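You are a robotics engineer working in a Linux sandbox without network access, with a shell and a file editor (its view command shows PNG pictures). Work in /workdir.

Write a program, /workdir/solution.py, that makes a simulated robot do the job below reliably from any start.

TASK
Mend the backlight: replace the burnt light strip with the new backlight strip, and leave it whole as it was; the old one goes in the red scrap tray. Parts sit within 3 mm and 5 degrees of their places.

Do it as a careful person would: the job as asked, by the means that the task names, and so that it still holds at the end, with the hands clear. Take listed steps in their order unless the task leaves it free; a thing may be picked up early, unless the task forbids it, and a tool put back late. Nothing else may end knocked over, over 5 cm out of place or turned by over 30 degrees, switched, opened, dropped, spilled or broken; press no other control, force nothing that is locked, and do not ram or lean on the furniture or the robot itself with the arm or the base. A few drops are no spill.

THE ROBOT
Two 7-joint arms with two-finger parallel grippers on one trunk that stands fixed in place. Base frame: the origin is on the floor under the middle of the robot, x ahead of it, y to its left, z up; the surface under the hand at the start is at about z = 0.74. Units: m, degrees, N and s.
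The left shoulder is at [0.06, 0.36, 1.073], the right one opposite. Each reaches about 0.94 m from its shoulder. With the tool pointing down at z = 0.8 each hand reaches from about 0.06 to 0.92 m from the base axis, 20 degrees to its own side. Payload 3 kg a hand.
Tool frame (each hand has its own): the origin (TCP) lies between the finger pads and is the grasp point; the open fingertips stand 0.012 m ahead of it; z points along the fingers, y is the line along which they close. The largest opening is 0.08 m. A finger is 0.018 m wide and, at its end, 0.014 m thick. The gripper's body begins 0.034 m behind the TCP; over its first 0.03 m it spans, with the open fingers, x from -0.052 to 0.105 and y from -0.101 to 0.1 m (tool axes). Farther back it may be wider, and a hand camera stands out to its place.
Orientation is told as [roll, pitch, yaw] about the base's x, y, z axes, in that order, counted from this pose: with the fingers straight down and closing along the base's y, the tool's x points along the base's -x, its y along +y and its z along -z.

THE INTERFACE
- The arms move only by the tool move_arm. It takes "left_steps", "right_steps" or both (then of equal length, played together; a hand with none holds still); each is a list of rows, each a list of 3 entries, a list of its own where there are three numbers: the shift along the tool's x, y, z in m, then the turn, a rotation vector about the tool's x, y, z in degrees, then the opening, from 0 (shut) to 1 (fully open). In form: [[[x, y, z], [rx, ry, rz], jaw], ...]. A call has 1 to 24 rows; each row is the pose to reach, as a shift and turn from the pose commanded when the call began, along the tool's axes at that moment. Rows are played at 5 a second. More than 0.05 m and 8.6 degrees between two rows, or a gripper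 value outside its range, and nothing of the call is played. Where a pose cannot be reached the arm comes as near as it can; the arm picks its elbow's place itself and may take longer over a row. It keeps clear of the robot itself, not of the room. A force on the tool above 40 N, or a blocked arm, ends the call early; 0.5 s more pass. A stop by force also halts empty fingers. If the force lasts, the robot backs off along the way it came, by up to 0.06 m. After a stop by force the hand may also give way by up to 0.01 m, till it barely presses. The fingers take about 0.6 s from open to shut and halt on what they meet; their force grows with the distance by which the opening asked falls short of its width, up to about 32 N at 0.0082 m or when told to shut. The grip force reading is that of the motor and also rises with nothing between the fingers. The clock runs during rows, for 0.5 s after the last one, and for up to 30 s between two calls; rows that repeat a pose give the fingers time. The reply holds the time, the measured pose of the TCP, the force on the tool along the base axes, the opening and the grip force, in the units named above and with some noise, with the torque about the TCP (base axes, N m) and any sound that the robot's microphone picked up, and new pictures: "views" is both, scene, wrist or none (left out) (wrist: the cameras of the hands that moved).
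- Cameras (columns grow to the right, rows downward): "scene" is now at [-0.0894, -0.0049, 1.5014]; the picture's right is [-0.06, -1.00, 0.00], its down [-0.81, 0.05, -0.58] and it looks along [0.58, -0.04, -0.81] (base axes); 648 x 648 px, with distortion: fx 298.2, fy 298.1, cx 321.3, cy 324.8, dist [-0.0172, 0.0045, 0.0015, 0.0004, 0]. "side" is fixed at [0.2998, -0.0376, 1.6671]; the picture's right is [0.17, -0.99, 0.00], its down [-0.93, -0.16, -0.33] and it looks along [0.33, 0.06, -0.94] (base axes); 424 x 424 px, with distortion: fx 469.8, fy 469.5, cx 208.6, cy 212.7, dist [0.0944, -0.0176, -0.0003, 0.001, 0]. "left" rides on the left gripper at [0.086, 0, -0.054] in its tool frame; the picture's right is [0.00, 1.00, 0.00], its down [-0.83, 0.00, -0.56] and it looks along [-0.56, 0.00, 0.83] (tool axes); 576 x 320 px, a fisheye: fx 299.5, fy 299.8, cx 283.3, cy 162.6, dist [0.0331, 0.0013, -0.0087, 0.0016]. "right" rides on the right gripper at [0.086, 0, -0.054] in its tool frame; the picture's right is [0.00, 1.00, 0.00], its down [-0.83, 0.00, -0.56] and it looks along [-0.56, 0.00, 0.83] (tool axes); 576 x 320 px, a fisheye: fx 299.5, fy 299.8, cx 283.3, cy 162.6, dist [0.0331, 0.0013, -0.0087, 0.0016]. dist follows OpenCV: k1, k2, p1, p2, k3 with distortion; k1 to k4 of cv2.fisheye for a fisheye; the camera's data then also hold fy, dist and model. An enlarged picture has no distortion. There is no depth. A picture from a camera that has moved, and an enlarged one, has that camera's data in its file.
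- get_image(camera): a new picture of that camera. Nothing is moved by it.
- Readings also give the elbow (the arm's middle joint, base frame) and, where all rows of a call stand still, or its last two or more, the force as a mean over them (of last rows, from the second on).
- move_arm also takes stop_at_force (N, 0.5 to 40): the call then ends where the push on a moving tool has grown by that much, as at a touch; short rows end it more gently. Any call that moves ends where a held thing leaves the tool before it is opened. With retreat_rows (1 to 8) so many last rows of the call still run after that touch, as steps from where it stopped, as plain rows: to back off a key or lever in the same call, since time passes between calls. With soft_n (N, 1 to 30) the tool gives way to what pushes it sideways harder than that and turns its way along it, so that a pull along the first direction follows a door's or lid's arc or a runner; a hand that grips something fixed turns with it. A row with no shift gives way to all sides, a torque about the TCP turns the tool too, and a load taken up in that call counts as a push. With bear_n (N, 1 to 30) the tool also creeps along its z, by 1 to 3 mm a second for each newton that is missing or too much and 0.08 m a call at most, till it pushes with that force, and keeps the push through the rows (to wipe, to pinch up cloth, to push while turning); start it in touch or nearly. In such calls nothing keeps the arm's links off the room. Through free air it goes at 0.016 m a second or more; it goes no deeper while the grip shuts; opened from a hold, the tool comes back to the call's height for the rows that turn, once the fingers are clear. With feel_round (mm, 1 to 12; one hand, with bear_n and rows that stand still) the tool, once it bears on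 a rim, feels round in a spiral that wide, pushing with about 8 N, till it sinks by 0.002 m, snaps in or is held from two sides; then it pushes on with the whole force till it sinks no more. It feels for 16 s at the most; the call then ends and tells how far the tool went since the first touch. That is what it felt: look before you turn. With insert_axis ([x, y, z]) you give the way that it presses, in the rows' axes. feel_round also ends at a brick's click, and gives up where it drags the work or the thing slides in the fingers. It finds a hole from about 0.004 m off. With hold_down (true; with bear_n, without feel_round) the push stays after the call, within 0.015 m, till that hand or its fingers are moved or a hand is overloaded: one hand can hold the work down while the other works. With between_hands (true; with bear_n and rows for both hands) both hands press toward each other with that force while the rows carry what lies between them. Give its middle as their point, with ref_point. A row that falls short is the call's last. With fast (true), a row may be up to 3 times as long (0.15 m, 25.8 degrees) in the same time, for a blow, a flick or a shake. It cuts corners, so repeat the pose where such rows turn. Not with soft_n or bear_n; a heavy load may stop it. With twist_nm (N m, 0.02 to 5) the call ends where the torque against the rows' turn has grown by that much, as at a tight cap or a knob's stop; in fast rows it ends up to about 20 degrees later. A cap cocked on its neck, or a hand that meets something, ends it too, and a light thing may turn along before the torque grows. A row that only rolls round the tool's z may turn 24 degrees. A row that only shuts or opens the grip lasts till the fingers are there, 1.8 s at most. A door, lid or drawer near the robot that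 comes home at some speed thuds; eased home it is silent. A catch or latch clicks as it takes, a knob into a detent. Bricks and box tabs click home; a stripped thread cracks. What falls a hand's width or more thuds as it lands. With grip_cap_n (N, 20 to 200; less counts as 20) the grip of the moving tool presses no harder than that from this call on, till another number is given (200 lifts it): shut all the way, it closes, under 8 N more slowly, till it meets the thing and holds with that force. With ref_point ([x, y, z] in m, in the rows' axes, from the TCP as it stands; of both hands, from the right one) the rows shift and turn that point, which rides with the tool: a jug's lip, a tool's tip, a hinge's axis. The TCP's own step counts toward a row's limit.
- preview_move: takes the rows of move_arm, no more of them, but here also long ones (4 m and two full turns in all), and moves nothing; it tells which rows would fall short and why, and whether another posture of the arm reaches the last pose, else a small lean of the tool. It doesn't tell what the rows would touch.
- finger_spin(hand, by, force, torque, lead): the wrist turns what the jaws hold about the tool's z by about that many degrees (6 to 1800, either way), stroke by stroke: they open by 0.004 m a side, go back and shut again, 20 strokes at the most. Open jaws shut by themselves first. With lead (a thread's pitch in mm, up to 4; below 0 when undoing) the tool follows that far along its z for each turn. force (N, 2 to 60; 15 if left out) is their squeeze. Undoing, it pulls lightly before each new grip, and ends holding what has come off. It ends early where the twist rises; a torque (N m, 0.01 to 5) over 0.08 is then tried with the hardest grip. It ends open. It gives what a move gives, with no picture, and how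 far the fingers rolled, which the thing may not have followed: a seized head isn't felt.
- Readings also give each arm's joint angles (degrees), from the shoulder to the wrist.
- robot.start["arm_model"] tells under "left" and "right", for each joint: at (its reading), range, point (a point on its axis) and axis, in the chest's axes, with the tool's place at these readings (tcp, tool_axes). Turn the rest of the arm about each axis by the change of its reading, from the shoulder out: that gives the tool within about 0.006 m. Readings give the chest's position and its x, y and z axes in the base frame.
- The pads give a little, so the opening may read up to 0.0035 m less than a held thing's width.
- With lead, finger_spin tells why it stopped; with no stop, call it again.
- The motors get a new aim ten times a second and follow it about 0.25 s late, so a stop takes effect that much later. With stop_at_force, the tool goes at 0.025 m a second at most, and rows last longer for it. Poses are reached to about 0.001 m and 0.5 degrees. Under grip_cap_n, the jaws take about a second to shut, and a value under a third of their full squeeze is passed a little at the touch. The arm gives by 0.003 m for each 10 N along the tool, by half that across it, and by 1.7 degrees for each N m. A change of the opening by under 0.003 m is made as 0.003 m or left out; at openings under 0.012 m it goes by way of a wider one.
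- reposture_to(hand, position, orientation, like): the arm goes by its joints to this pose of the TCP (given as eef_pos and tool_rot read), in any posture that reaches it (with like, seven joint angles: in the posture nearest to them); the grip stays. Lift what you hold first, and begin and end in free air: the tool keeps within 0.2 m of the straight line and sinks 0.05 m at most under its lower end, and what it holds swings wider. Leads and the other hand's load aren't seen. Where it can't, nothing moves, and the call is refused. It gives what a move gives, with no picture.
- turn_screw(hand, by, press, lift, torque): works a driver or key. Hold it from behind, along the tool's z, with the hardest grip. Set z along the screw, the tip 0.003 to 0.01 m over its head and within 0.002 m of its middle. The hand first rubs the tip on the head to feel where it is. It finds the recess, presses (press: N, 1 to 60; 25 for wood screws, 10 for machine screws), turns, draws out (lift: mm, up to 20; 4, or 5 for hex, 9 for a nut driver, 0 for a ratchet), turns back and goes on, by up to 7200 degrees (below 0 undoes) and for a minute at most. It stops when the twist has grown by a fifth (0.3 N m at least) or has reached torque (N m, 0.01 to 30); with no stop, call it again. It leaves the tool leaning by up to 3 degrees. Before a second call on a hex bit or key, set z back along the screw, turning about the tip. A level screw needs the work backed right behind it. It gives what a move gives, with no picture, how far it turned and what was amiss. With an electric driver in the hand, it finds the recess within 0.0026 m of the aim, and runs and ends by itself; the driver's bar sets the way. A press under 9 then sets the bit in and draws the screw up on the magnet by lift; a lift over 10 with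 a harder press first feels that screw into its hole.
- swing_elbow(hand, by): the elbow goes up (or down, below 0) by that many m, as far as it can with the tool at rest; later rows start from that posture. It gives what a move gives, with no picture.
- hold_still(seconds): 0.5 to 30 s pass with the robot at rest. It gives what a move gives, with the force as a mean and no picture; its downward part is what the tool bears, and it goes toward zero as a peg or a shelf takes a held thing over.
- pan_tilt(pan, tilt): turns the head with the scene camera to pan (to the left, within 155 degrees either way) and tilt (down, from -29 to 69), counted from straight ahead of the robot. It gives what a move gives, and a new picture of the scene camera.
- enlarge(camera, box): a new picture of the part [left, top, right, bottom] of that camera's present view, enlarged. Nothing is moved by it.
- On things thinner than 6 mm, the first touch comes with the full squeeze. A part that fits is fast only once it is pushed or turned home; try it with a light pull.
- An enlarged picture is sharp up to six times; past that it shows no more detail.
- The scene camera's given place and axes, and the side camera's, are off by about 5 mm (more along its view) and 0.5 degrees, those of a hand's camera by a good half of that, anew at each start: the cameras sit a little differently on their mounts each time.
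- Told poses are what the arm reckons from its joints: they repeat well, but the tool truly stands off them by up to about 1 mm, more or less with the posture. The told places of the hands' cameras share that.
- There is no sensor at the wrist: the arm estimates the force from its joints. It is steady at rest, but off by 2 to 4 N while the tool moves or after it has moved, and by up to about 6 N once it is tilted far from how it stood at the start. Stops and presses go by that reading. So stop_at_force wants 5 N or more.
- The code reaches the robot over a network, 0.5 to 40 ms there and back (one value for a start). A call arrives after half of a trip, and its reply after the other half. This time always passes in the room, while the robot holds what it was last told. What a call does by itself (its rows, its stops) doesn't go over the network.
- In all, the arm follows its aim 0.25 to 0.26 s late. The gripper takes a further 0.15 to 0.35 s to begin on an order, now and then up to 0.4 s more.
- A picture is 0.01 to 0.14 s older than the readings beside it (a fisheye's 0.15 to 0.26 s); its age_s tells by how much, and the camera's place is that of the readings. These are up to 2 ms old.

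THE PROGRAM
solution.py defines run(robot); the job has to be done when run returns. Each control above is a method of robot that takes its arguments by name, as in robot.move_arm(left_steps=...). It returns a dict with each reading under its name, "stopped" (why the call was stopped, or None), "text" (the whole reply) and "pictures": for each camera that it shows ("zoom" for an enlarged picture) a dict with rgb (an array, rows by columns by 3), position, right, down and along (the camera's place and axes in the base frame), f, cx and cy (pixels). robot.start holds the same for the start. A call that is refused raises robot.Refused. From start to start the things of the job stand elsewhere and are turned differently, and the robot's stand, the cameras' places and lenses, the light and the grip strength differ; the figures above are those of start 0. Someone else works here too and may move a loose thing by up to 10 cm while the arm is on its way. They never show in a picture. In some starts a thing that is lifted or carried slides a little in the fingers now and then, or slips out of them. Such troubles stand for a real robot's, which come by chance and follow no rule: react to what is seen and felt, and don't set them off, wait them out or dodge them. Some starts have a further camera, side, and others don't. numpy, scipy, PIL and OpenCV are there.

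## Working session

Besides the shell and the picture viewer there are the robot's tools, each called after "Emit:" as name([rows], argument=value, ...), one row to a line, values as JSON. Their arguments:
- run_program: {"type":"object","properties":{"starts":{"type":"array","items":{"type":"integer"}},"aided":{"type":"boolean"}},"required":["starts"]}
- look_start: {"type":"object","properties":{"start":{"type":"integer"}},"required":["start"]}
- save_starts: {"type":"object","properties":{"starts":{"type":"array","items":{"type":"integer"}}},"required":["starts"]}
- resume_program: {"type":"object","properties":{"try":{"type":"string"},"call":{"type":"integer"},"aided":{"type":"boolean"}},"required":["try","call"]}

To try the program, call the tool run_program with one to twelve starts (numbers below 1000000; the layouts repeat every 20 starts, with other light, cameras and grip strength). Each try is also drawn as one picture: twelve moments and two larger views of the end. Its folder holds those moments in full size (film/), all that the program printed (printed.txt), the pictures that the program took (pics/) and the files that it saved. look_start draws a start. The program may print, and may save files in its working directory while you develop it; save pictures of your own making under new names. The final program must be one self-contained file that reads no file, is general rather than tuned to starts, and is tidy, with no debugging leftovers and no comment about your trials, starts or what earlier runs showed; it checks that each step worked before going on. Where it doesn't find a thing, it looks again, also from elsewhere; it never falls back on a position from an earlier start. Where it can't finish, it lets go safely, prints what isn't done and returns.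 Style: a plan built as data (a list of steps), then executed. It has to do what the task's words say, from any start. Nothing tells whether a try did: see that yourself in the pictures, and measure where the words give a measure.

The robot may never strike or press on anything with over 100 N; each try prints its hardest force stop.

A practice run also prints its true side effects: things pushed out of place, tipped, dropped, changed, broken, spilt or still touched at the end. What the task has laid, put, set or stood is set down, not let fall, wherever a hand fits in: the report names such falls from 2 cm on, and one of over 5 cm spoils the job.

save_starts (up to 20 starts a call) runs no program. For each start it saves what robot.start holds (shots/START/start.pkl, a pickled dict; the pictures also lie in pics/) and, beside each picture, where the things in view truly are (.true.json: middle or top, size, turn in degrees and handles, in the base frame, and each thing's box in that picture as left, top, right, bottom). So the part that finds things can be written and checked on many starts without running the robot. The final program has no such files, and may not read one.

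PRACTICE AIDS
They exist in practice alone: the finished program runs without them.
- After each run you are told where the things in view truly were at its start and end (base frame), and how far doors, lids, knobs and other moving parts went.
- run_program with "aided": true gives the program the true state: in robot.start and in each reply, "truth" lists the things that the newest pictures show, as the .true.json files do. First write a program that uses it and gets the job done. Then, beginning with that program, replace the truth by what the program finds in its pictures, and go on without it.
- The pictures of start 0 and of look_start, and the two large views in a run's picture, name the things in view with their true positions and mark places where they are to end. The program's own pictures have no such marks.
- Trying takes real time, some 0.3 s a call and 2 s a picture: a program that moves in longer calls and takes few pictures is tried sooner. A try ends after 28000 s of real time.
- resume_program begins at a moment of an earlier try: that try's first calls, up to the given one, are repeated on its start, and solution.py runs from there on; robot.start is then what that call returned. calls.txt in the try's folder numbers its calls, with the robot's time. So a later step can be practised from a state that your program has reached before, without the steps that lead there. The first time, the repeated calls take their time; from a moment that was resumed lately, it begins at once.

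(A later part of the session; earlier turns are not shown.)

```bash
cd /workdir && wc -l src/*.py && cat mkd.sh && cat dev/x_drop.py
```

```text
   58 src/a_geom.py
  119 src/b_shapes.py
   56 src/c_view.py
  123 src/d_fit.py
   93 src/e_spot.py
  192 src/f_arm.py
  730 src/g_job.py
 1371 total
#!/bin/bash
cat /workdir/src/*.py /workdir/dev/z_debug.py "$@" > /workdir/solution.py; python -m pyflakes /workdir/solution.py 2>/dev/null; python -c "import sys; sys.path.insert(0,'/workdir'); import solution"

# experiment: let carried parts fall at random moments, go on after failed steps
ATTEMPTS=6
DROP=dict(p=1,seed=3,only=('pin',),upto=-6)
_take=Job.take_along
def take_along(self,part,at):
    was=part.astray and part.trail is not None and DBG.get('dropped') is part
    _take(self,part,at)
    if 'rng' not in DBG: DBG['rng']=np.random.default_rng([DROP['seed'],int(abs(sum(self.link.robot.start['pictures']['scene']['position']))*1e6)])
    rng=DBG['rng']; DBG['plan']=None
    if DBG.get('dropped') is not part and rng.random()<DROP['p'] and (not DROP['only'] or any(k in part.name for k in DROP['only'])):
        DBG['plan']=[part,rng.choice(['up','across','down'],p=[.3,.4,.3]),rng.uniform(0.15,1)]
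Job.take_along=take_along
_bring=Job.bring
def bring(self,part,pose,speed=0.1):
    arm=part.arm; goal=pose@inv(part.in_hand); d=(goal-arm.aim)[:3,3]; pl=DBG.get('plan')
    phase='across' if norm(d[:2])>0.03 else 'up' if d[2]>0.005 else 'down' if d[2]<-0.004 else None
    if not pl or pl[0] is not part or pl[1]!=phase: return _bring(self,part,pose,speed)
    DBG['plan']=None; DBG['dropped']=part
    way=gap(arm.aim,goal); count=int(np.ceil(max(norm(way[:3])*5/speed,norm(way[3:])/(8*DEG)))); k=int(np.ceil(count*pl[2]))
    arm.origin=arm.aim
    rows=[[(way[:3]*min(i/count,1)).tolist(),(way[3:]*min(i/count,1)/DEG).tolist(),0 if i<k else (part.kind.widths[1]+.006)/.08] for i in range(1,k+3)]
    self.link.call('move_arm',**{arm.side+'_steps':rows[-24:] if len(rows)<=24 else rows[:21]+[r[:2]+[rows[-1][2]] for r in rows[21:24]]})
    self.link.call('move_arm',**{arm.side+'_steps':[[[0,0,0],[0,0,0],0]]*2})
    self.link.lose_aims()
    log('  DROP',part.name,phase,f'{pl[2]:.2f}',np.round((inv(self.bench)@self.place_of(part))[:3,3]*1e3).astype(int).tolist(),round(yaw_of(self.place_of(part))),f"#{DBG['n']}")
    raise Trouble('dropped')
Job.bring=bring
_co=Job.carry_out
def carry_out(self,name,action,*a):
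    DBG['dropped']=None
    if not _co(self,name,action,*a):
        log('  GAVE UP',name); DBG['plan']=None
        DBG['gave']=DBG.get('gave',0)+1
        if DBG['gave']>1 or any(k in name for k in ('take off','find the','calib','let go')): return False
        _co(self,'let go',self.give_up)
    return True
Job.carry_out=carry_out

def print(*a,**k):
    if 'file' in k: return _print(*a,**k)
    log('  TROUBLE',str(a[0]).split(': ',1)[-1],*a[1:],f"#{DBG['n']}")

_plan=Job.plan
Job.plan=lambda self:_plan(self)[:DROP.get('upto',-5)]
```

```bash
cd /workdir && sed -n 1,480p src/g_job.py
```

```text
# ---------------------------------------------------------------- the parts

@dataclass(eq=False)
class Kind:
    """What parts of one kind have in common. Lengths in m."""
    shape: Shape
    widths: tuple           # the least and the most that the jaws read when they hold it
    entry: float            # how high over its seat it stays if it misses
    inside: float           # the height under which it has found its way in
    snap: float             # the hardest push that may be needed to snap it on; 0 if it is only laid in
    viewpoint: np.ndarray   # the tool's pose for a close look, in the axes of its grip
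    pecks: list             # shifts along its x and y, in mm, to try when it misses its seat
    play: np.ndarray = None     # how far it may sit off its usual place in the fingers, if the hand's camera can tell
    leeway: float = 0.045   # how far to either side of its usual grip the fingers can take it
    dig: float = 0.0        # how much deeper than usual the fingers feel for one whose height is unsure
    droop: float = 0.0      # how far it may hang down unseen
    leans: tuple = ()       # for a toppled one: how the hand leans to grip it, and to let it go so that it stands


ACROSS = [(0, 0), (0, 0), (1, 0), (-1, 0)]
AROUND = [(0, 0), (0, 1.2), (0, -1.2), (1.2, 0), (-1.2, 0)]
SHORT_OF = [(-0.4, 0), (-0.4, 0), (0, 1), (0, -1), (-1.2, 0), (0.8, 0)]
LONG = Kind(LONG_BAR, (0.01, 0.014), 0.009, 0.0065, 38, frame(0.08, 0, -0.06), ACROSS, spread_of(0.5, 0.1, 0.3, 1.5, 0.5, 0.2))
SHORT = replace(LONG, shape=SHORT_BAR, viewpoint=frame(0.02, 0, -0.05), play=spread_of(0.5, 2, 0.3, 1.5, 0.5, 0.2))
SHEET = Kind(DIFFUSER, (0.002, 0.006), 0.014, 0.003, 0, frame(-0.04, 0, -0.06), SHORT_OF, dig=0.016, droop=0.03)
LIGHT = Kind(STRIP, (0.0145, 0.0185), 0.008, 0.003, 0, frame(0.02, 0, -0.05), AROUND, spread_of(0.8, 1.5, 1.5, 1.5, 0.5, 0.5))
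PIN_CAP = Kind(CAP, (0.0105, 0.0145), 0.0065, 0.0053, 16, frame(-0.056, 0, -0.07), AROUND, leeway=0.005, dig=0.006)
TOPPLED = [replace(PIN_CAP, widths=(0.0105, 0.0175), snap=0, leans=leans) for leans in ((42, -22), (-22, 42))]


@dataclass(eq=False)
class Part:
    name: str
    kind: Kind
    arm: Arm                    # the arm that handles it
    grip: np.ndarray            # the tool's pose in the part's axes
    seat: np.ndarray = None     # its pose in the pan's axes
    park: np.ndarray = None     # where it waits, in the axes of the pan as first found
    hold: tuple = None          # where the other hand holds the pan down meanwhile: x, y, z
    offset: float = 0.0         # how far from its grip it is pulled off, to leave room for that hand
    pose: np.ndarray = None     # where it lies; None while it is seated or carried
    in_hand: np.ndarray = None  # its pose in the tool's axes while it is carried
    astray: bool = False        # whether its place, on the board or in the fingers, is unsure
    trail: list = ()            # the poses that it passed just before it slipped out of the fingers


def grip_for(arm, x, y, z):
    """A grip across a part's x, with the camera on the arm's own side. y counts toward that side."""
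    return frame(x, y * arm.out, z, -90 * arm.out) @ DOWN


# ---------------------------------------------------------------- the job

BOARD = 0.748               # about how high the board is, till it has been felt
BOARD_EDGES = (-0.197, -0.477), (0.135, 0.41)       # in the axes of the pan as first found
ATTEMPTS = 8                # at each step
CARRY = 0.049               # a carried part's foot over the board: just clear of the closed pan
CLEAR = 0.085               # an empty hand over the board
OPEN = 0.024                # the fingers on their way to a part
CAP_GRIP = 0, 0, 0.013      # in a support pin's axes
SOLES = np.array([(x, y, 12 - (abs(y) > 28) * (16 + (abs(y) - 28) / 0.6))       # their underside, and the gap between them
                  for x in range(-10, 11, 2) for y in range(-46, 47, 2)]) * MM
LOOKOUTS = [(0, 0, 0), (0, 0, 90), (0, 0.12, 0), (0, -0.12, 0), (0.12, 0, 0), (-0.12, 0, 0), (0, 0.3, 0), (0, -0.3, 0)]
SHIFTS = sorted(itertools.product(np.arange(-20, 21) * 0.006, np.arange(-25, 26) * 0.012), key=norm)


class Job:
    def __init__(self, robot):
        self.link = Link(robot)
        self.left, self.right = left, right = self.link.arms
        self.pan = self.bench = self.tray = self.rests = frame(0.6, 0, BOARD)
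        self.bars = [
            Part('right rim bar', SHORT, right, grip_for(right, 0, 0, 0.0127), frame(0, -0.15125, 0.0313, -90),
                 frame(-0.105, -0.39), (0, 0.005, 0.0285)),
            Part('left rim bar', SHORT, left, grip_for(left, 0, 0, 0.0127), frame(0, 0.15125, 0.0313, 90),
                 frame(-0.144, 0.09), (0, -0.005, 0.0285)),
            Part('near rim bar', LONG, right, grip_for(right, 0, 0, 0.0127), frame(-0.09125, 0, 0.0313),
                 frame(-0.144, -0.14), (-0.04, 0.065, 0.0285), 0.065),
            Part('far rim bar', LONG, right, grip_for(right, 0, 0, 0.0127), frame(0.09125, 0, 0.0313),
                 frame(-0.182, -0.03), (0.03, 0.065, 0.0285), 0.065)]
        self.diffuser = Part('diffuser', SHEET, right, grip_for(right, -0.0895, 0, 0.0152), frame(z=0.027), frame(0.04, -0.34))
        self.caps = [Part('left support pin', PIN_CAP, left, grip_for(left, *CAP_GRIP), park=frame(-0.182, 0.16)),
                     Part('right support pin', PIN_CAP, right, grip_for(right, *CAP_GRIP), park=frame(-0.098, -0.23))]
        self.burnt = Part('burnt strip', LIGHT, left, grip_for(left, 0, 0.026, 0.0085))
        self.new = Part('new strip', LIGHT, left, self.burnt.grip)
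        self.parts = self.bars + [self.diffuser] + self.caps + [self.burnt, self.new]
        self.row = None

    # ---- what stands where

    @property
    def board(self):
        return self.bench[2, 3]

    def other(self, arm):
        return self.right if arm is self.left else self.left

    def seated(self, part):
        return part.pose is None and part.in_hand is None and part.seat is not None

    def at_seat(self, part):
        """Whether a part is in its seat or right over it."""
        if part.seat is None:
            return False
        way = gap(self.pan @ part.seat, self.place_of(part))
        return norm(way[:2]) < 0.007 and (part.kind is PIN_CAP or abs(way[5]) < 2 * DEG)

    def place_of(self, part):
        if part.in_hand is not None:
            return part.arm.pose @ part.in_hand
        return self.pan @ part.seat if self.seated(part) else part.pose

    def placed(self, *but):
        """The parts whose place is known, as a list of (shape, pose)."""
        places = [(part, self.place_of(part)) for part in self.parts if part not in but]
        return [(part.kind.shape, pose) for part, pose in places if pose is not None]

    def fittings(self, shape, places):
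        """What stays in the other rows of the open pan: a shape at some (y, z) of each, in the pan's axes."""
        rows = [] if self.seated(self.diffuser) else [x for x in ROWS if x != self.row]
        return [(shape, frame(x * MM, y * MM, z * MM)) for x in rows for y, z in places]

    def surroundings(self, part):
        """All that is known to stand on the board, but for this part."""
        inside = self.fittings(STRIP, [(0, 9)]) + self.fittings(CAP, [(y, 11) for y in PINS])
        return (self.placed(part) + [(shape, self.pan @ pose) for shape, pose in inside]
                + [(PAN, self.pan), (TRAY, self.tray), (RESTS, self.rests)])

    def on_board(self, points):
        flat = apply(inv(self.bench), points)[..., :2]
        return np.all((flat > BOARD_EDGES[0]) & (flat < BOARD_EDGES[1]))

    def is_free(self, part, points):
        """Whether these points lie over all that surrounds a part."""
        return np.all(relief(points, self.surroundings(part), 0) < points[:, 2] + 0.0015)

    def lowest(self, part, grip):
        """How far over a pose the open fingers stay, round a part, if they are not to land on or grip anything else."""
        points, between = apply(grip, SOLES), np.abs(SOLES[:, 1]) < OPEN / 2
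        needs = relief(points, self.surroundings(part), self.board) - points[:, 2]
        ground, ridge = needs[~between].max(), needs[between].max()
        return ridge + 0.0015 if ridge > ground + 0.001 else ground - 0.001

    def has_room(self, part, pose):
        """Whether the open fingers can get round a part that lies at this pose."""
        return self.lowest(part, pose @ part.grip) < 0.003

    def best_grip(self, part):
        """The tool's pose that leaves the fingers most room round a loose part, as near to the usual one as may be."""
        ways = []
        for turn, share in itertools.product(range(-90, 90, 15) if part in self.caps else [0], np.linspace(-1, 1, 7)):
            grip = part.pose @ part.grip @ frame(yaw=turn) @ frame(share * part.kind.leeway)
            ways.append((max(self.lowest(part, grip) / MM, 0) + abs(turn) / 90 + abs(share) / 2, grip))
        grip = min(ways, key=lambda way: way[0])[1]
        return part.arm.handy(grip) if part in self.caps else grip

    def room_near(self, part, pose, sliding=False):
        """The nearest place to a pose, if any, where a part can lie and be gripped; with sliding, one that it can slide to."""
        feet, shares = apply(pose, part.kind.shape.feet), np.linspace(1, 0.25, 8 if sliding else 1)
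        for x, y in SHIFTS[:300 if sliding else None]:
            if (self.on_board(feet + (x, y, 0)) and self.has_room(part, frame(x, y) @ pose)
                    and all(self.is_free(part, feet + (x * share, y * share, 0)) for share in shares)):
                return frame(x, y) @ pose
        return None

    def fit_pan(self, arm, view, spread):
        """Measure the pan by its edges, its pins and, from high enough, its bars; tells whether it showed."""
        bars = [bar for bar in self.bars if self.seated(bar) and view.eye[2] > self.board + 0.15]
        group = [(PAN, np.eye(4))] + [(bar.kind.shape, bar.seat) for bar in bars] + self.fittings(CAP, [(y, 11) for y in PINS])
        pose, support = fit(view, group, self.pan, spread, self.placed(*bars))
        if support > 0.7:
            self.pan = level(pose, arm.board)
        return support > 0.7

    def fit_part(self, part, view, guess, spread):
        return fit(view, [(part.kind.shape, np.eye(4))], guess, spread, self.placed(part) + [(PAN, self.pan)])

    # ---- looking

    def over_pan(self, arm, x, y, z, turn=90):
        """A tool pose in the pan's axes. y counts toward the arm's side; turn brings the camera round to that side."""
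        return self.pan @ frame(x, y * arm.out, z, -turn * arm.out) @ DOWN

    def go_home(self, arm):
        home = self.bench @ frame(-0.02, 0.32 * arm.out, 0.17, -90 * arm.out) @ DOWN
        if norm(gap(arm.aim, home)) > 0.02:
            try:
                arm.travel(home, self.board + CLEAR)
            except Trouble:
                arm.unfold(home[2, 3])
            arm.swing(home)

    def overlook(self, arm, place, turn):
        """A view of a place from high above: by this arm, or by the other one if the place is well on that side.

        With no turn, the picture's width lies along the length of what has that place."""
        if (place[1, 3] - self.bench[1, 3]) * arm.out < -0.15:
            arm = self.other(arm)
        self.go_home(self.other(arm))
        goal = arm.handy(level(place, self.board + 0.28) @ frame(yaw=-turn * arm.out) @ DOWN) @ frame(0.05)
        goal[0, 3] = min(goal[0, 3], self.bench[0, 3] + 0.05)
        reach = goal[:2, 3] - arm.shoulder[:2]
        goal[:2, 3] = arm.shoulder[:2] + reach * np.clip(norm(reach), 0.35, 0.72) / norm(reach)
        arm.travel(goal, self.board + CLEAR)
        return arm.look()

    def locate(self, name, shape, arm, near):
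        """Look for a thing from above, first where it should be, then round about. Gives the view and the pose."""
        for x, y, turn in LOOKOUTS:
            centre = frame(x, y) @ near
            for _ in range(2):
                view = self.overlook(arm, centre, turn)
                pose, score = spot(view, shape, centre, [])
                if score < 0.25 or norm(gap(centre, pose)[:2]) < 0.04:
                    break
                centre = frame(*pose[:3, 3], yaw_of(near))
            if score > 0.45:
                return view, pose
        raise Trouble(f'the {name} is not to be seen')

    def resting(self, part, pose):
        """The poses in which a part may have come to rest at a place: on what is there, in its seat or half in it."""
        things, places, seats = self.surroundings(part), [pose], []
        way = np.full(6, np.inf) if part.seat is None else gap(self.pan @ part.seat, pose)
        if part is self.diffuser:
            things.append((LEDGE, self.pan))
            shifts = [(0, 0.004, -0.004) if abs(shift) < 0.012 else (shift,) for shift in way[:2]]
            places += [self.pan @ frame(x, y) for x, y in itertools.product(*shifts) if abs(way[5]) < 5 * DEG]
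        elif norm(way[:2]) < 0.015:
            seats = [self.pan @ part.seat]
        return [settle(part.kind.shape, place, things, self.board) for place in places] + seats

    def candidates(self, part, view, centre):
        """Where a part that is astray may lie: by its colour if that shows, else by where it was lost."""
        shape, things = part.kind.shape, self.surroundings(part)
        spots = [spot(view, shape, level(centre, self.board + height), things) for height in (0, 0.015, 0.03, 0.045)]
        spots = [plug_ahead(view, pose) if shape is STRIP else pose for pose, score in spots if score > 0.45]
        rests = [rest for pose in spots if self.on_board(pose[:3, 3])
                 for rest in self.resting(part, pose) if abs(rest[2, 3] - pose[2, 3]) < 0.012]
        return rests or [rest for pose in [part.pose, *part.trail] for rest in self.resting(part, pose)]

    def sightings(self, part, view, centre):
        """The poses round a centre at which a view shows a part, the likeliest first."""
        shape, things = part.kind.shape, self.surroundings(part)
        twins = [(other, pose) for other, pose in things if other.patch[0] == shape.patch[0]]
        if part in self.caps:
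            pose, score = spot(view, shape, frame(*centre[:2, 3], self.board + 0.006, yaw_of(self.bench)), twins)
            return [pose] if score > 0.25 and self.on_board(pose[:3, 3]) else []
        fits = [self.fit_part(part, view, guess, spread_of(4, 4, 0.5, 1, 2, 0.1)) for guess in self.candidates(part, view, centre)]
        poses = [pose for pose, support in sorted(fits, key=lambda result: -result[1])
                 if support > 0.6 and np.mean(relief(apply(pose, shape.feet), twins, 0) > 0) < 0.4]
        return poses and poses + self.resting(part, poses[0])

    def track_down(self, part):
        """Look for a part that is astray, first where it was lost, then round about. Gives the likely poses."""
        for x, y, turn in LOOKOUTS:
            centre = frame(x, y) @ part.pose
            poses = self.sightings(part, self.overlook(part.arm, centre, turn), centre)
            if poses:
                return poses
        raise Trouble(f'the {part.name} is not to be seen')

    def close_view(self, part, pose):
        self.go_home(self.other(part.arm))
        part.arm.opening = OPEN
        part.arm.travel(level(pose) @ part.grip @ part.kind.viewpoint, self.board + CLEAR)
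        return part.arm.look()

    def measure_cap(self, cap):
        """Measure a loose support pin by its outline. One that has toppled goes to the arm that can stand it up."""
        near = pose = self.track_down(cap)[0] if cap.astray else cap.pose
        view, was_astray, cap.astray = self.close_view(cap, near), cap.astray, True
        patch = blue_patch(view, apply(near, (0, 0, 0.0075)))
        if patch is None:
            raise Trouble(f'the {cap.name} is not where it was')
        for _ in range(2):
            x, y, tip = stance(view, patch, pose)
            ground = relief(np.array([(x, y, 0)]), self.surroundings(cap), self.board)[0]
            pose = frame(x, y, min(ground, self.board + 0.016), yaw_of(self.bench) if tip is None else (tip + 90) % 180 - 90)
        if norm(gap(near, pose)[:2]) > 0.012:
            raise Trouble(f'the {cap.name} is not where it was')
        cap.kind = PIN_CAP if tip is None else TOPPLED[not -90 <= tip < 90]
        cap.pose, cap.astray = pose, was_astray or tip is not None
        if tip is not None and cap.arm is not self.diffuser.arm:
            self.hand_over(cap, self.diffuser.arm)
            self.measure_cap(cap)

    def measure(self, part):
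        """Measure from close by where a loose part lies."""
        if part in self.caps:
            return self.measure_cap(part)
        guesses = self.track_down(part) if part.astray else [part.pose]
        spread = spread_of(3, 3, 0.5, 0.5, 1, 0.1) if part.astray else spread_of(3, 3, 0.2, 0.1, 1.5)
        view = self.close_view(part, guesses[0])
        pose, support = max((self.fit_part(part, view, guess, spread) for guess in guesses), key=lambda result: result[1])
        if support < 0.5 or not (part.astray or ends_show(view, part.kind.shape, pose, self.placed(part) + [(PAN, self.pan)])):
            part.astray = True
            raise Trouble(f'the {part.name} is not where it was')
        part.pose = pose if part.astray else level(pose)

    def take_stock(self):
        """See whether any of the parts that wait on the board has been moved."""
        for part in self.parts:
            if part.pose is not None and part.park is not None and not part.astray:
                with suppress(Trouble):
                    pose = self.track_down(part)[0]
                    if norm(gap(part.pose, pose)[:2]) > 0.008:
                        part.pose, part.astray = pose, True

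    def take_turn(self, arm):
        """Send the other arm away, and measure the pan with this one."""
        self.pan, self.bench = level(self.pan, arm.board), level(self.bench, arm.board)
        x, y, turn = (-0.025, 0.065, 45) if self.seated(self.diffuser) else (0, 0.11, 90)
        for _ in range(3):
            self.go_home(self.other(arm))
            arm.travel(self.over_pan(arm, x, y, 0.125, turn), self.board + CLEAR)
            if self.fit_pan(arm, arm.look(), spread_of(3, 3, 0.2, 0.03, 1.2)):
                return
            view, self.pan = self.locate('pan', PAN if self.seated(self.diffuser) else OPEN_PAN, arm, self.pan)
            self.fit_pan(arm, view, spread_of(6, 6, 0.2, 0.03, 2))
        raise Trouble('the pan cannot be measured')

    # ---- handling one part

    def grip_on(self, part):
        return part.grip @ frame(part.offset if self.at_seat(part) else 0)

    def close_on(self, part, grip, depth=0.0):
        """Come down on a part with the open hand to a pose, feel on for some depth or stop short by it, and grip."""
        arm = part.arm
        arm.glide(raised(grip, 0.022))
        if arm.touch(raised(grip, max(-depth, 0)), 10, 0.025):
            if arm.pose[2, 3] > grip[2, 3] + max(part.kind.dig, 0.008):
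                raise Trouble(f'something is in the way of gripping the {part.name}')
        elif depth > MM:
            arm.touch(raised(grip, -depth))
        arm.set_jaws(0)
        if not part.kind.widths[0] < arm.width < part.kind.widths[1]:
            raise Trouble(f'the {part.name} is not between the fingers')

    def take_along(self, part, gripped_at):
        """From now on the gripped part rides with the hand."""
        grip = self.grip_on(part)
        x, _, z = gap(gripped_at, self.place_of(part) @ grip)[:3]
        part.in_hand, part.pose, part.trail = frame(x, 0, z) @ inv(grip), None, ()

    def rest_on_pan(self, arm, x, y, z):
        """Touch the pan with shut fingers, leaning toward the shoulder for reach. Gives the push read in free air."""
        place = self.pan @ frame(x, y, z + 0.0128)
        away = (place[:3, 3] - arm.shoulder) * [1, 1, 0]
        lean = np.cross(away / norm(away), [0, 0, 1]) * np.interp(norm(away), [0.6, 0.8], [7, 12]) * DEG
        goal = frame(*place[:3, 3]) @ nudge(np.r_[0, 0, 0, lean]) @ frame(yaw=yaw_of(place) - 90 * arm.out) @ DOWN
        arm.opening = 0
        arm.swing(frame(0, 0.06 * arm.out, 0.08) @ goal)
        arm.glide(raised(goal, 0.03))
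        arm.glide(raised(goal, 0.006), 0.06, rest=2)
        free = arm.push
        if not arm.touch(raised(goal, -0.006), 6):
            raise Trouble('there is nothing to hold down')
        return free

    def pull_off(self, part):
        """Pull a gripped push fit off the pan, while the other hand holds that down as hard as it needs."""
        arm, helper = part.arm, self.other(part.arm)
        unloaded = self.rest_on_pan(helper, *part.hold)
        gripped_at, start, free = arm.pose, arm.pose[2, 3], arm.push
        self.link.sounds = ''
        for _ in range(45):
            rise, pull, press = arm.pose[2, 3] - start, free - arm.push, helper.push - unloaded
            if 'pop' in self.link.sounds or rise > 0.008 and pull < 3:
                self.take_along(part, gripped_at)
                helper.move(raised(helper.pose, 0.02), 0.05, bump=True)
                return self.go_home(helper)
            if rise > 0.018:
                break
            if press < 8 or rise > 0.0015 and press < min(2 * pull + 6, 32):
                helper.move(raised(helper.aim, -0.001), 0.01, rest=2, bump=True)
            else:
                arm.move(raised(arm.aim, 0.001), 0.005, rest=1, bump=True)
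        arm.move(raised(arm.aim, start - arm.aim[2, 3]), 0.015)
        raise Trouble(f'the {part.name} does not come off')

    def take_out(self, part):
        """Grip a part that is in its seat, and free it."""
        arm, grip = part.arm, self.place_of(part) @ self.grip_on(part)
        arm.opening = OPEN
        if part.kind.snap:
            arm.swing(raised(grip, 0.08))
            self.close_on(part, grip)
            self.pull_off(part)
        else:
            arm.travel(raised(grip, 0.08), self.board + CLEAR)
            self.close_on(part, grip)
            self.take_along(part, arm.pose)

    def hand_over(self, cap, arm):
        cap.arm, cap.grip = arm, grip_for(arm, *CAP_GRIP)

    def drag(self, part, place):
        """Press on a part with shut fingers, and slide it to a place."""
        arm, shift = part.arm, (place - part.pose)[:2, 3]
        height = relief(np.zeros((1, 3)), [(part.kind.shape, np.eye(4))], 0)[0]
        top = arm.handy(level(part.pose) @ frame(z=height + 0.012) @ DOWN)
        arm.opening = 0
        arm.travel(raised(top, 0.012), self.board + CLEAR)
        arm.touch(raised(top, -0.006), 6)
        arm.move(frame(*shift * (1 + 0.004 / max(norm(shift), MM))) @ arm.aim, 0.03, bump=True, bear_n=8)
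        self.link.lose_aims()
        part.pose, part.trail = frame(*shift) @ part.pose, ()

    def pick_up(self, part):
        """Grip a loose part, or slide it clear if the fingers have no room. One that was astray stays so till it is set down."""
        self.measure(part)
        arm, rough, part.astray = part.arm, part.astray or not self.has_room(part, part.pose), True
        if part.kind.snap and self.at_seat(part):
            part.pose = self.pan @ part.seat
            self.take_out(part)
        else:
            grip = self.best_grip(part) if rough else part.pose @ part.grip
            lowest = self.lowest(part, grip)
            if lowest > 0.0065 and part not in self.caps:
                place = self.room_near(part, raised(part.pose, 0.002), sliding=True)
                if place is not None:
                    self.drag(part, place)
                    raise Trouble(f'the {part.name} had to be slid clear first')
            if part.park is None:
                part.park = inv(self.bench) @ level(part.pose)
            arm.glide(raised(grip, 0.05))
            self.close_on(part, grip, min(part.kind.dig * rough, -min(lowest, 0.0065)))
            self.take_along(part, arm.pose)
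        part.astray = rough
        if rough:
            arm.glide(raised(arm.aim, 0.02), 0.04)

    def check_hold(self, part):
        """Make sure that a carried part is still in the fingers, and measure how it sits there. Gives the view."""
        view = part.arm.look()
        if part.arm.width < part.kind.widths[0]:
            raise Trouble(f'the {part.name} has left the fingers')
        if part.kind.play is not None:
            held, slid = (self.fit_part(part, view, raised(self.place_of(part), -slide), part.kind.play) for slide in (0, 0.005))
            pose, support = slid if slid[1] > held[1] + 0.1 else held
            if support > 0.5:
                part.in_hand = inv(part.arm.pose) @ pose
            else:
                part.astray = True
        return view

    def bring(self, part, pose, speed=0.1):
        part.arm.glide(pose @ inv(part.in_hand), speed)

    def lift(self, part):
        """Lift a carried part just clear of the pan. Gives whether it had to rise."""
        sag = 0.15 * abs(part.in_hand[0, 3]) if part in self.bars else part.kind.droop
        here, height = part.arm.aim @ part.in_hand, self.board + CARRY + sag + 0.025 * part.astray
        low = here[2, 3] < height - 0.002
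        if low:
            self.bring(part, level(here, height), 0.05)
        return low

    def carry(self, part, goal):
        """Bring a carried part over its goal. Gives the view from there."""
        if self.lift(part):
            self.check_hold(part)
            self.lift(part)
        self.bring(part, level(goal, (part.arm.aim @ part.in_hand)[2, 3]))
        return self.check_hold(part)

    def let_go(self, part, pose):
        """Open the fingers from a part, which then lies at this pose or, with none, is seated."""
        part.pose, part.in_hand = pose, None
        part.arm.set_jaws(OPEN)
        part.arm.glide(raised(part.arm.aim, 0.03), 0.08)

    def set_down(self, part, goal):
        """Lower a carried part to a pose under it till it touches, and let it go."""
        arm = part.arm
        self.bring(part, level(goal, self.board + CARRY - 0.005), 0.05)
```

```bash
cd /workdir && sed -n 480,730p src/g_job.py
```

```text
        self.bring(part, level(goal, self.board + CARRY - 0.005), 0.05)
        if not arm.touch(raised(goal, 0.008) @ inv(part.in_hand), 10, 0.025):
            arm.touch(raised(goal, -0.012) @ inv(part.in_hand))
        part.astray = self.place_of(part)[2, 3] > goal[2, 3] + 0.008
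        self.let_go(part, level(self.place_of(part), goal[2, 3]))

    def tip_over(self, cap):
        """Grip a toppled support pin with the hand leaning one way, and let it go with the hand leaning the other."""
        arm = cap.arm
        for lean, opening in zip(cap.kind.leans, (0, OPEN)):
            goal = cap.pose @ cap.grip @ frame(pitch=lean)
            arm.glide(raised(goal, 0.032))
            arm.glide(raised(goal, 0.01), 0.05)
            arm.touch(raised(goal, -0.002))
            arm.move(raised(arm.aim, 0.001), 0.02, bump=True)
            arm.set_jaws(opening)
            arm.glide(raised(arm.aim, 0.03), 0.05)

    def stand_up(self, cap):
        """Lay a toppled support pin on the parked diffuser, where the hand has room to lean, and right it there."""
        place = level(self.diffuser.pose) @ frame(0, -0.015, 0.002)
        for _ in range(5):
            self.carry(cap, place)
            self.set_down(cap, place)
            cap.astray = True
            self.measure(cap)
            if cap.kind.leans and abs(gap(place, cap.pose)[5]) < 25 * DEG:
                self.tip_over(cap)
            self.pick_up(cap)
            if not cap.kind.leans:
                return
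        raise Trouble(f'the {cap.name} does not stay upright')

    def push_home(self, part):
        """Press a push fit on till it snaps; tells whether it did."""
        arm = part.arm
        free = arm.push
        for _ in range(14):
            if 'snap' in self.link.sounds or arm.push - free > part.kind.snap:
                break
            if arm.move(raised(arm.aim, -0.0015), 0.008, rest=1, bump=True)['stopped']:
                break
        return 'snap' in self.link.sounds

    def peck(self, part, goal):
        """Lower a carried part to a pose under it; tells whether it went home there."""
        arm, kind = part.arm, part.kind
        self.bring(part, raised(goal, max(kind.entry + 0.007, self.place_of(part)[2, 3] - goal[2, 3] - 0.02)), 0.05)
        self.bring(part, raised(goal, kind.entry + 0.002), 0.015)
        self.link.sounds, width = '', arm.width
        arm.touch(raised(goal, -0.003) @ inv(part.in_hand), 6, 0.007)
        entered = (self.place_of(part) @ part.grip)[2, 3] - (goal @ part.grip)[2, 3] < kind.inside
        if kind.snap:
            return 'snap' in self.link.sounds or entered and self.push_home(part)
        return entered and arm.width < width + 0.0002       # one that is caught at its far side pries the jaws apart

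    def seat_part(self, part):
        """Bring a carried part into its seat."""
        arm = part.arm
        aside = frame(0.014 * np.sign(inv(part.seat)[0, 3])) if part in self.bars else np.eye(4)
        for x, y in part.kind.pecks:
            view = self.carry(part, self.pan @ part.seat @ aside)
            if part.astray:
                raise Trouble(f'the {part.name} sits askew in the fingers')
            if part is not self.diffuser and not self.fit_pan(arm, view, spread_of(1, 1, 0.2, 0.03, 0.3)):
                raise Trouble('the pan is not where it was')
            if self.peck(part, self.pan @ part.seat @ frame(x * MM, y * MM)):
                arm.move(raised(arm.aim, arm.pose[2, 3] - arm.aim[2, 3]), 0.02, bump=True)
                return self.let_go(part, None)
        raise Trouble(f'the {part.name} does not go into its seat')

    def feel_diffuser(self, arm, x, y, turn):
        """Touch the diffuser with shut fingers. Gives how high the board is if the diffuser lies flat in the pan."""
        arm.opening = 0
        arm.travel(self.over_pan(arm, x, y, 0.07, turn), self.board + CLEAR)
        if not arm.touch(raised(arm.aim, -0.06), 6):
            raise Trouble('the diffuser is not to be felt')
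        return arm.pose[2, 3] - 0.0408

    # ---- the steps; each one goes on from whatever state an attempt before it has left

    def survey(self):
        """With the arms aside, find the pan, the tray and the new strip roughly with the head's camera."""
        for arm in (self.left, self.right):
            arm.opening = 0
            arm.glide(frame(0.45, 0.45 * arm.out, 1.0) @ DOWN)
        for pan, tilt in ((0, 50), (-25, 45), (25, 45)):
            view = View(self.link.call('pan_tilt', pan=pan, tilt=tilt)['pictures']['scene'])
            pose, score = spot(view, PAN, frame(0.6, 0, BOARD), [], 0.5)
            if score > 0.6:
                self.pan = self.bench = pose
                break
        self.tray = spot(view, TRAY, self.pan @ frame(yaw=90), [], 0.55)[0]
        self.new.pose = spot(view, STRIP, self.pan @ frame(z=0.01, yaw=90), [(PAN, self.pan)], 0.5)[0]

    def calibrate_camera(self, arm):
        """Feel how high the closed pan is, then learn the camera's true place from three views of it."""
        self.pan = self.locate('pan', PAN, arm, self.pan)[1]
        self.go_home(self.other(arm))
        self.pan = level(self.pan, self.feel_diffuser(arm, -0.02, 0.07, 0))
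        arm.fix, views = np.eye(4), []
        for x, y, turn in ((-0.04, 0.05, 0), (0, 0.11, 90), (0.03, 0.07, 175)):
            arm.travel(self.over_pan(arm, x, y, 0.15, turn), self.board + CLEAR)
            views.append(arm.look())
        group = [(bar.kind.shape, bar.seat) for bar in self.bars]
        pose, support = fit(views[1], group, self.pan, spread_of(8, 8, 3, 0.1, 2), [])
        if support < 0.5:
            raise Trouble('the pan is not where it was')
        arm.fix, pose = calibrate(views, group, level(pose, self.pan[2, 3]))
        self.pan = self.bench = level(pose)
        arm.board = self.board
        self.take_turn(arm)

    def find_new_strip(self):
        view, pose = self.locate('new strip', STRIP, self.new.arm, level(self.new.pose, self.board + 0.01))
        self.new.pose = self.rests = plug_ahead(view, pose)

    def set_aside(self, part):
        if self.seated(part):
            self.take_turn(part.arm)
            self.take_out(part)
        elif part.astray and part.in_hand is None:
            self.pick_up(part)
        if part.in_hand is None:
            return
        if part.kind.leans:
            self.stand_up(part)
        goal = self.room_near(part, self.bench @ part.park)
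        if goal is None:
            raise Trouble(f'there is no room for the {part.name}')
        self.carry(part, goal)
        self.set_down(part, goal)
        if part in self.caps:
            self.hand_over(part, self.link.arms[self.caps.index(part)])

    def find_burnt_strip(self):
        """The burnt strip is the one that has yellowed."""
        for turn in (90, 0):
            view = self.overlook(self.left, self.pan, turn)
            tints = [yellowness(view, self.pan, [(x, y, 11) for y in (-84, -78, -72, 16, 26, 36)]) for x in ROWS]
            if max(tints) > np.median(tints) + 0.05:
                break
        else:
            raise Trouble('no strip looks burnt')
        self.row = x = ROWS[np.argmax(tints)]
        self.burnt.seat = self.new.seat = frame(x * MM, 0, 0.009)
        for cap, y, lens in zip(self.caps, PINS, (-52, 104)):
            cap.seat, cap.hold = frame(x * MM, y * MM, 0.011), (x * MM, lens * MM, 0.0155)

    def scrap(self, part):
        """Lay a part in the tray, and make sure that it lies inside."""
        if part.in_hand is not None:
            (self.set_aside if part.astray else self.seat_part)(part)
        self.tray = self.locate('tray', TRAY, part.arm, level(self.tray, self.board))[1]
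        goal = raised(self.tray, 0.004)
        part.park = inv(self.bench) @ goal
        if self.seated(part):
            self.take_turn(part.arm)
            self.take_out(part)
        else:
            self.pick_up(part)
        if fit(self.carry(part, goal), [(TRAY, np.eye(4))], self.tray, spread_of(3, 3, 1, 0.1, 1), self.placed())[1] < 0.5:
            raise Trouble('the tray is not where it was')
        self.set_down(part, goal)
        view, self.tray = self.locate('tray', TRAY, part.arm, self.tray)
        pose, score = spot(view, STRIP, raised(self.tray, 0.004), [(STRIP, self.new.pose)])
        ends = apply(inv(self.tray) @ pose, [(0, -0.132, 0), (0, 0.132, 0)])
        if score < 0.4 or np.any(np.abs(ends[:, :2]) > (0.036, 0.152)):
            part.astray = True
            raise Trouble(f'the {part.name} is not in the tray')

    def put_in(self, part):
        if part.in_hand is not None or part.astray and part.park is not None:
            self.set_aside(part)
        if not self.seated(part):
            self.take_turn(part.arm)
            self.pick_up(part)
            if part.astray:
                raise Trouble(f'the {part.name} has to be laid straight first')
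            self.seat_part(part)
        if part is self.diffuser and self.feel_diffuser(part.arm, 0, 0, 90) > self.board + 0.0035:
            part.pose, part.astray = self.pan @ part.seat, True
            raise Trouble('the diffuser does not lie flat')

    def finish(self):
        """Look the closed pan over, and draw both hands back."""
        self.take_turn(self.right)
        self.go_home(self.right)

    def plan(self):
        """The steps of the job: what each is for, its action and that action's arguments."""
        return ([('find the things', self.survey)]
                + [(f'calibrate the {arm.side} camera', self.calibrate_camera, arm) for arm in (self.right, self.left)]
                + [('find the new strip', self.find_new_strip)]
                + [(f'take off the {part.name}', self.set_aside, part) for part in self.bars + [self.diffuser]]
                + [('find the burnt strip', self.find_burnt_strip)]
                + [(f'take off the {cap.name}', self.set_aside, cap) for cap in self.caps]
                + [('scrap the burnt strip', self.scrap, self.burnt)]
                + [(f'put in the {part.name}', self.put_in, part)
                   for part in [self.new] + self.caps[::-1] + [self.diffuser] + self.bars[::-1]]
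                + [('look the backlight over', self.finish)])

    # ---- when something goes wrong

    def stand_back(self):
        """Note a part that has left the fingers, and take the hands that carry nothing out of the work."""
        self.link.call('hold_still', seconds=1)
        for part in self.parts:
            if part.in_hand is not None and part.arm.width < part.kind.widths[0]:
                part.trail = [level(pose @ part.in_hand) for pose in part.arm.trail()]
                part.pose, part.in_hand, part.astray = level(self.place_of(part)), None, True
        idle = [arm for arm in self.link.arms if not any(part.arm is arm and part.in_hand is not None for part in self.parts)]
        for arm in idle:
            if arm.width > 0.002:
                arm.set_jaws(OPEN)
            arm.unfold(self.board + CLEAR)
        for arm in idle:
            self.go_home(arm)

    def carry_out(self, name, action, *arguments):
        """Do a step, starting it anew when it goes wrong; tells whether it got done."""
        for attempt in range(ATTEMPTS):
            try:
                if attempt:
                    self.stand_back()
                if attempt % 4 == 3 and all(part.in_hand is None for part in self.parts):
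                    self.take_stock()
                action(*arguments)
                return True
            except (Trouble, self.link.robot.Refused) as trouble:
                print(f'Could not {name}: {trouble}.')
        return False

    def give_up(self):
        """Set down what is held, and draw the hands back."""
        self.stand_back()
        for part in self.parts:
            if part.in_hand is not None:
                self.set_aside(part)
        for arm in (self.left, self.right):
            arm.rise_to(self.board + 2 * CLEAR)


def run(robot):
    job = Job(robot)
    steps = job.plan()
    while steps and job.carry_out(*steps[0]):
        steps.pop(0)
    if steps:
        job.carry_out('let go', job.give_up)
        print('Not done:', '; '.join(name for name, *_ in steps))
```

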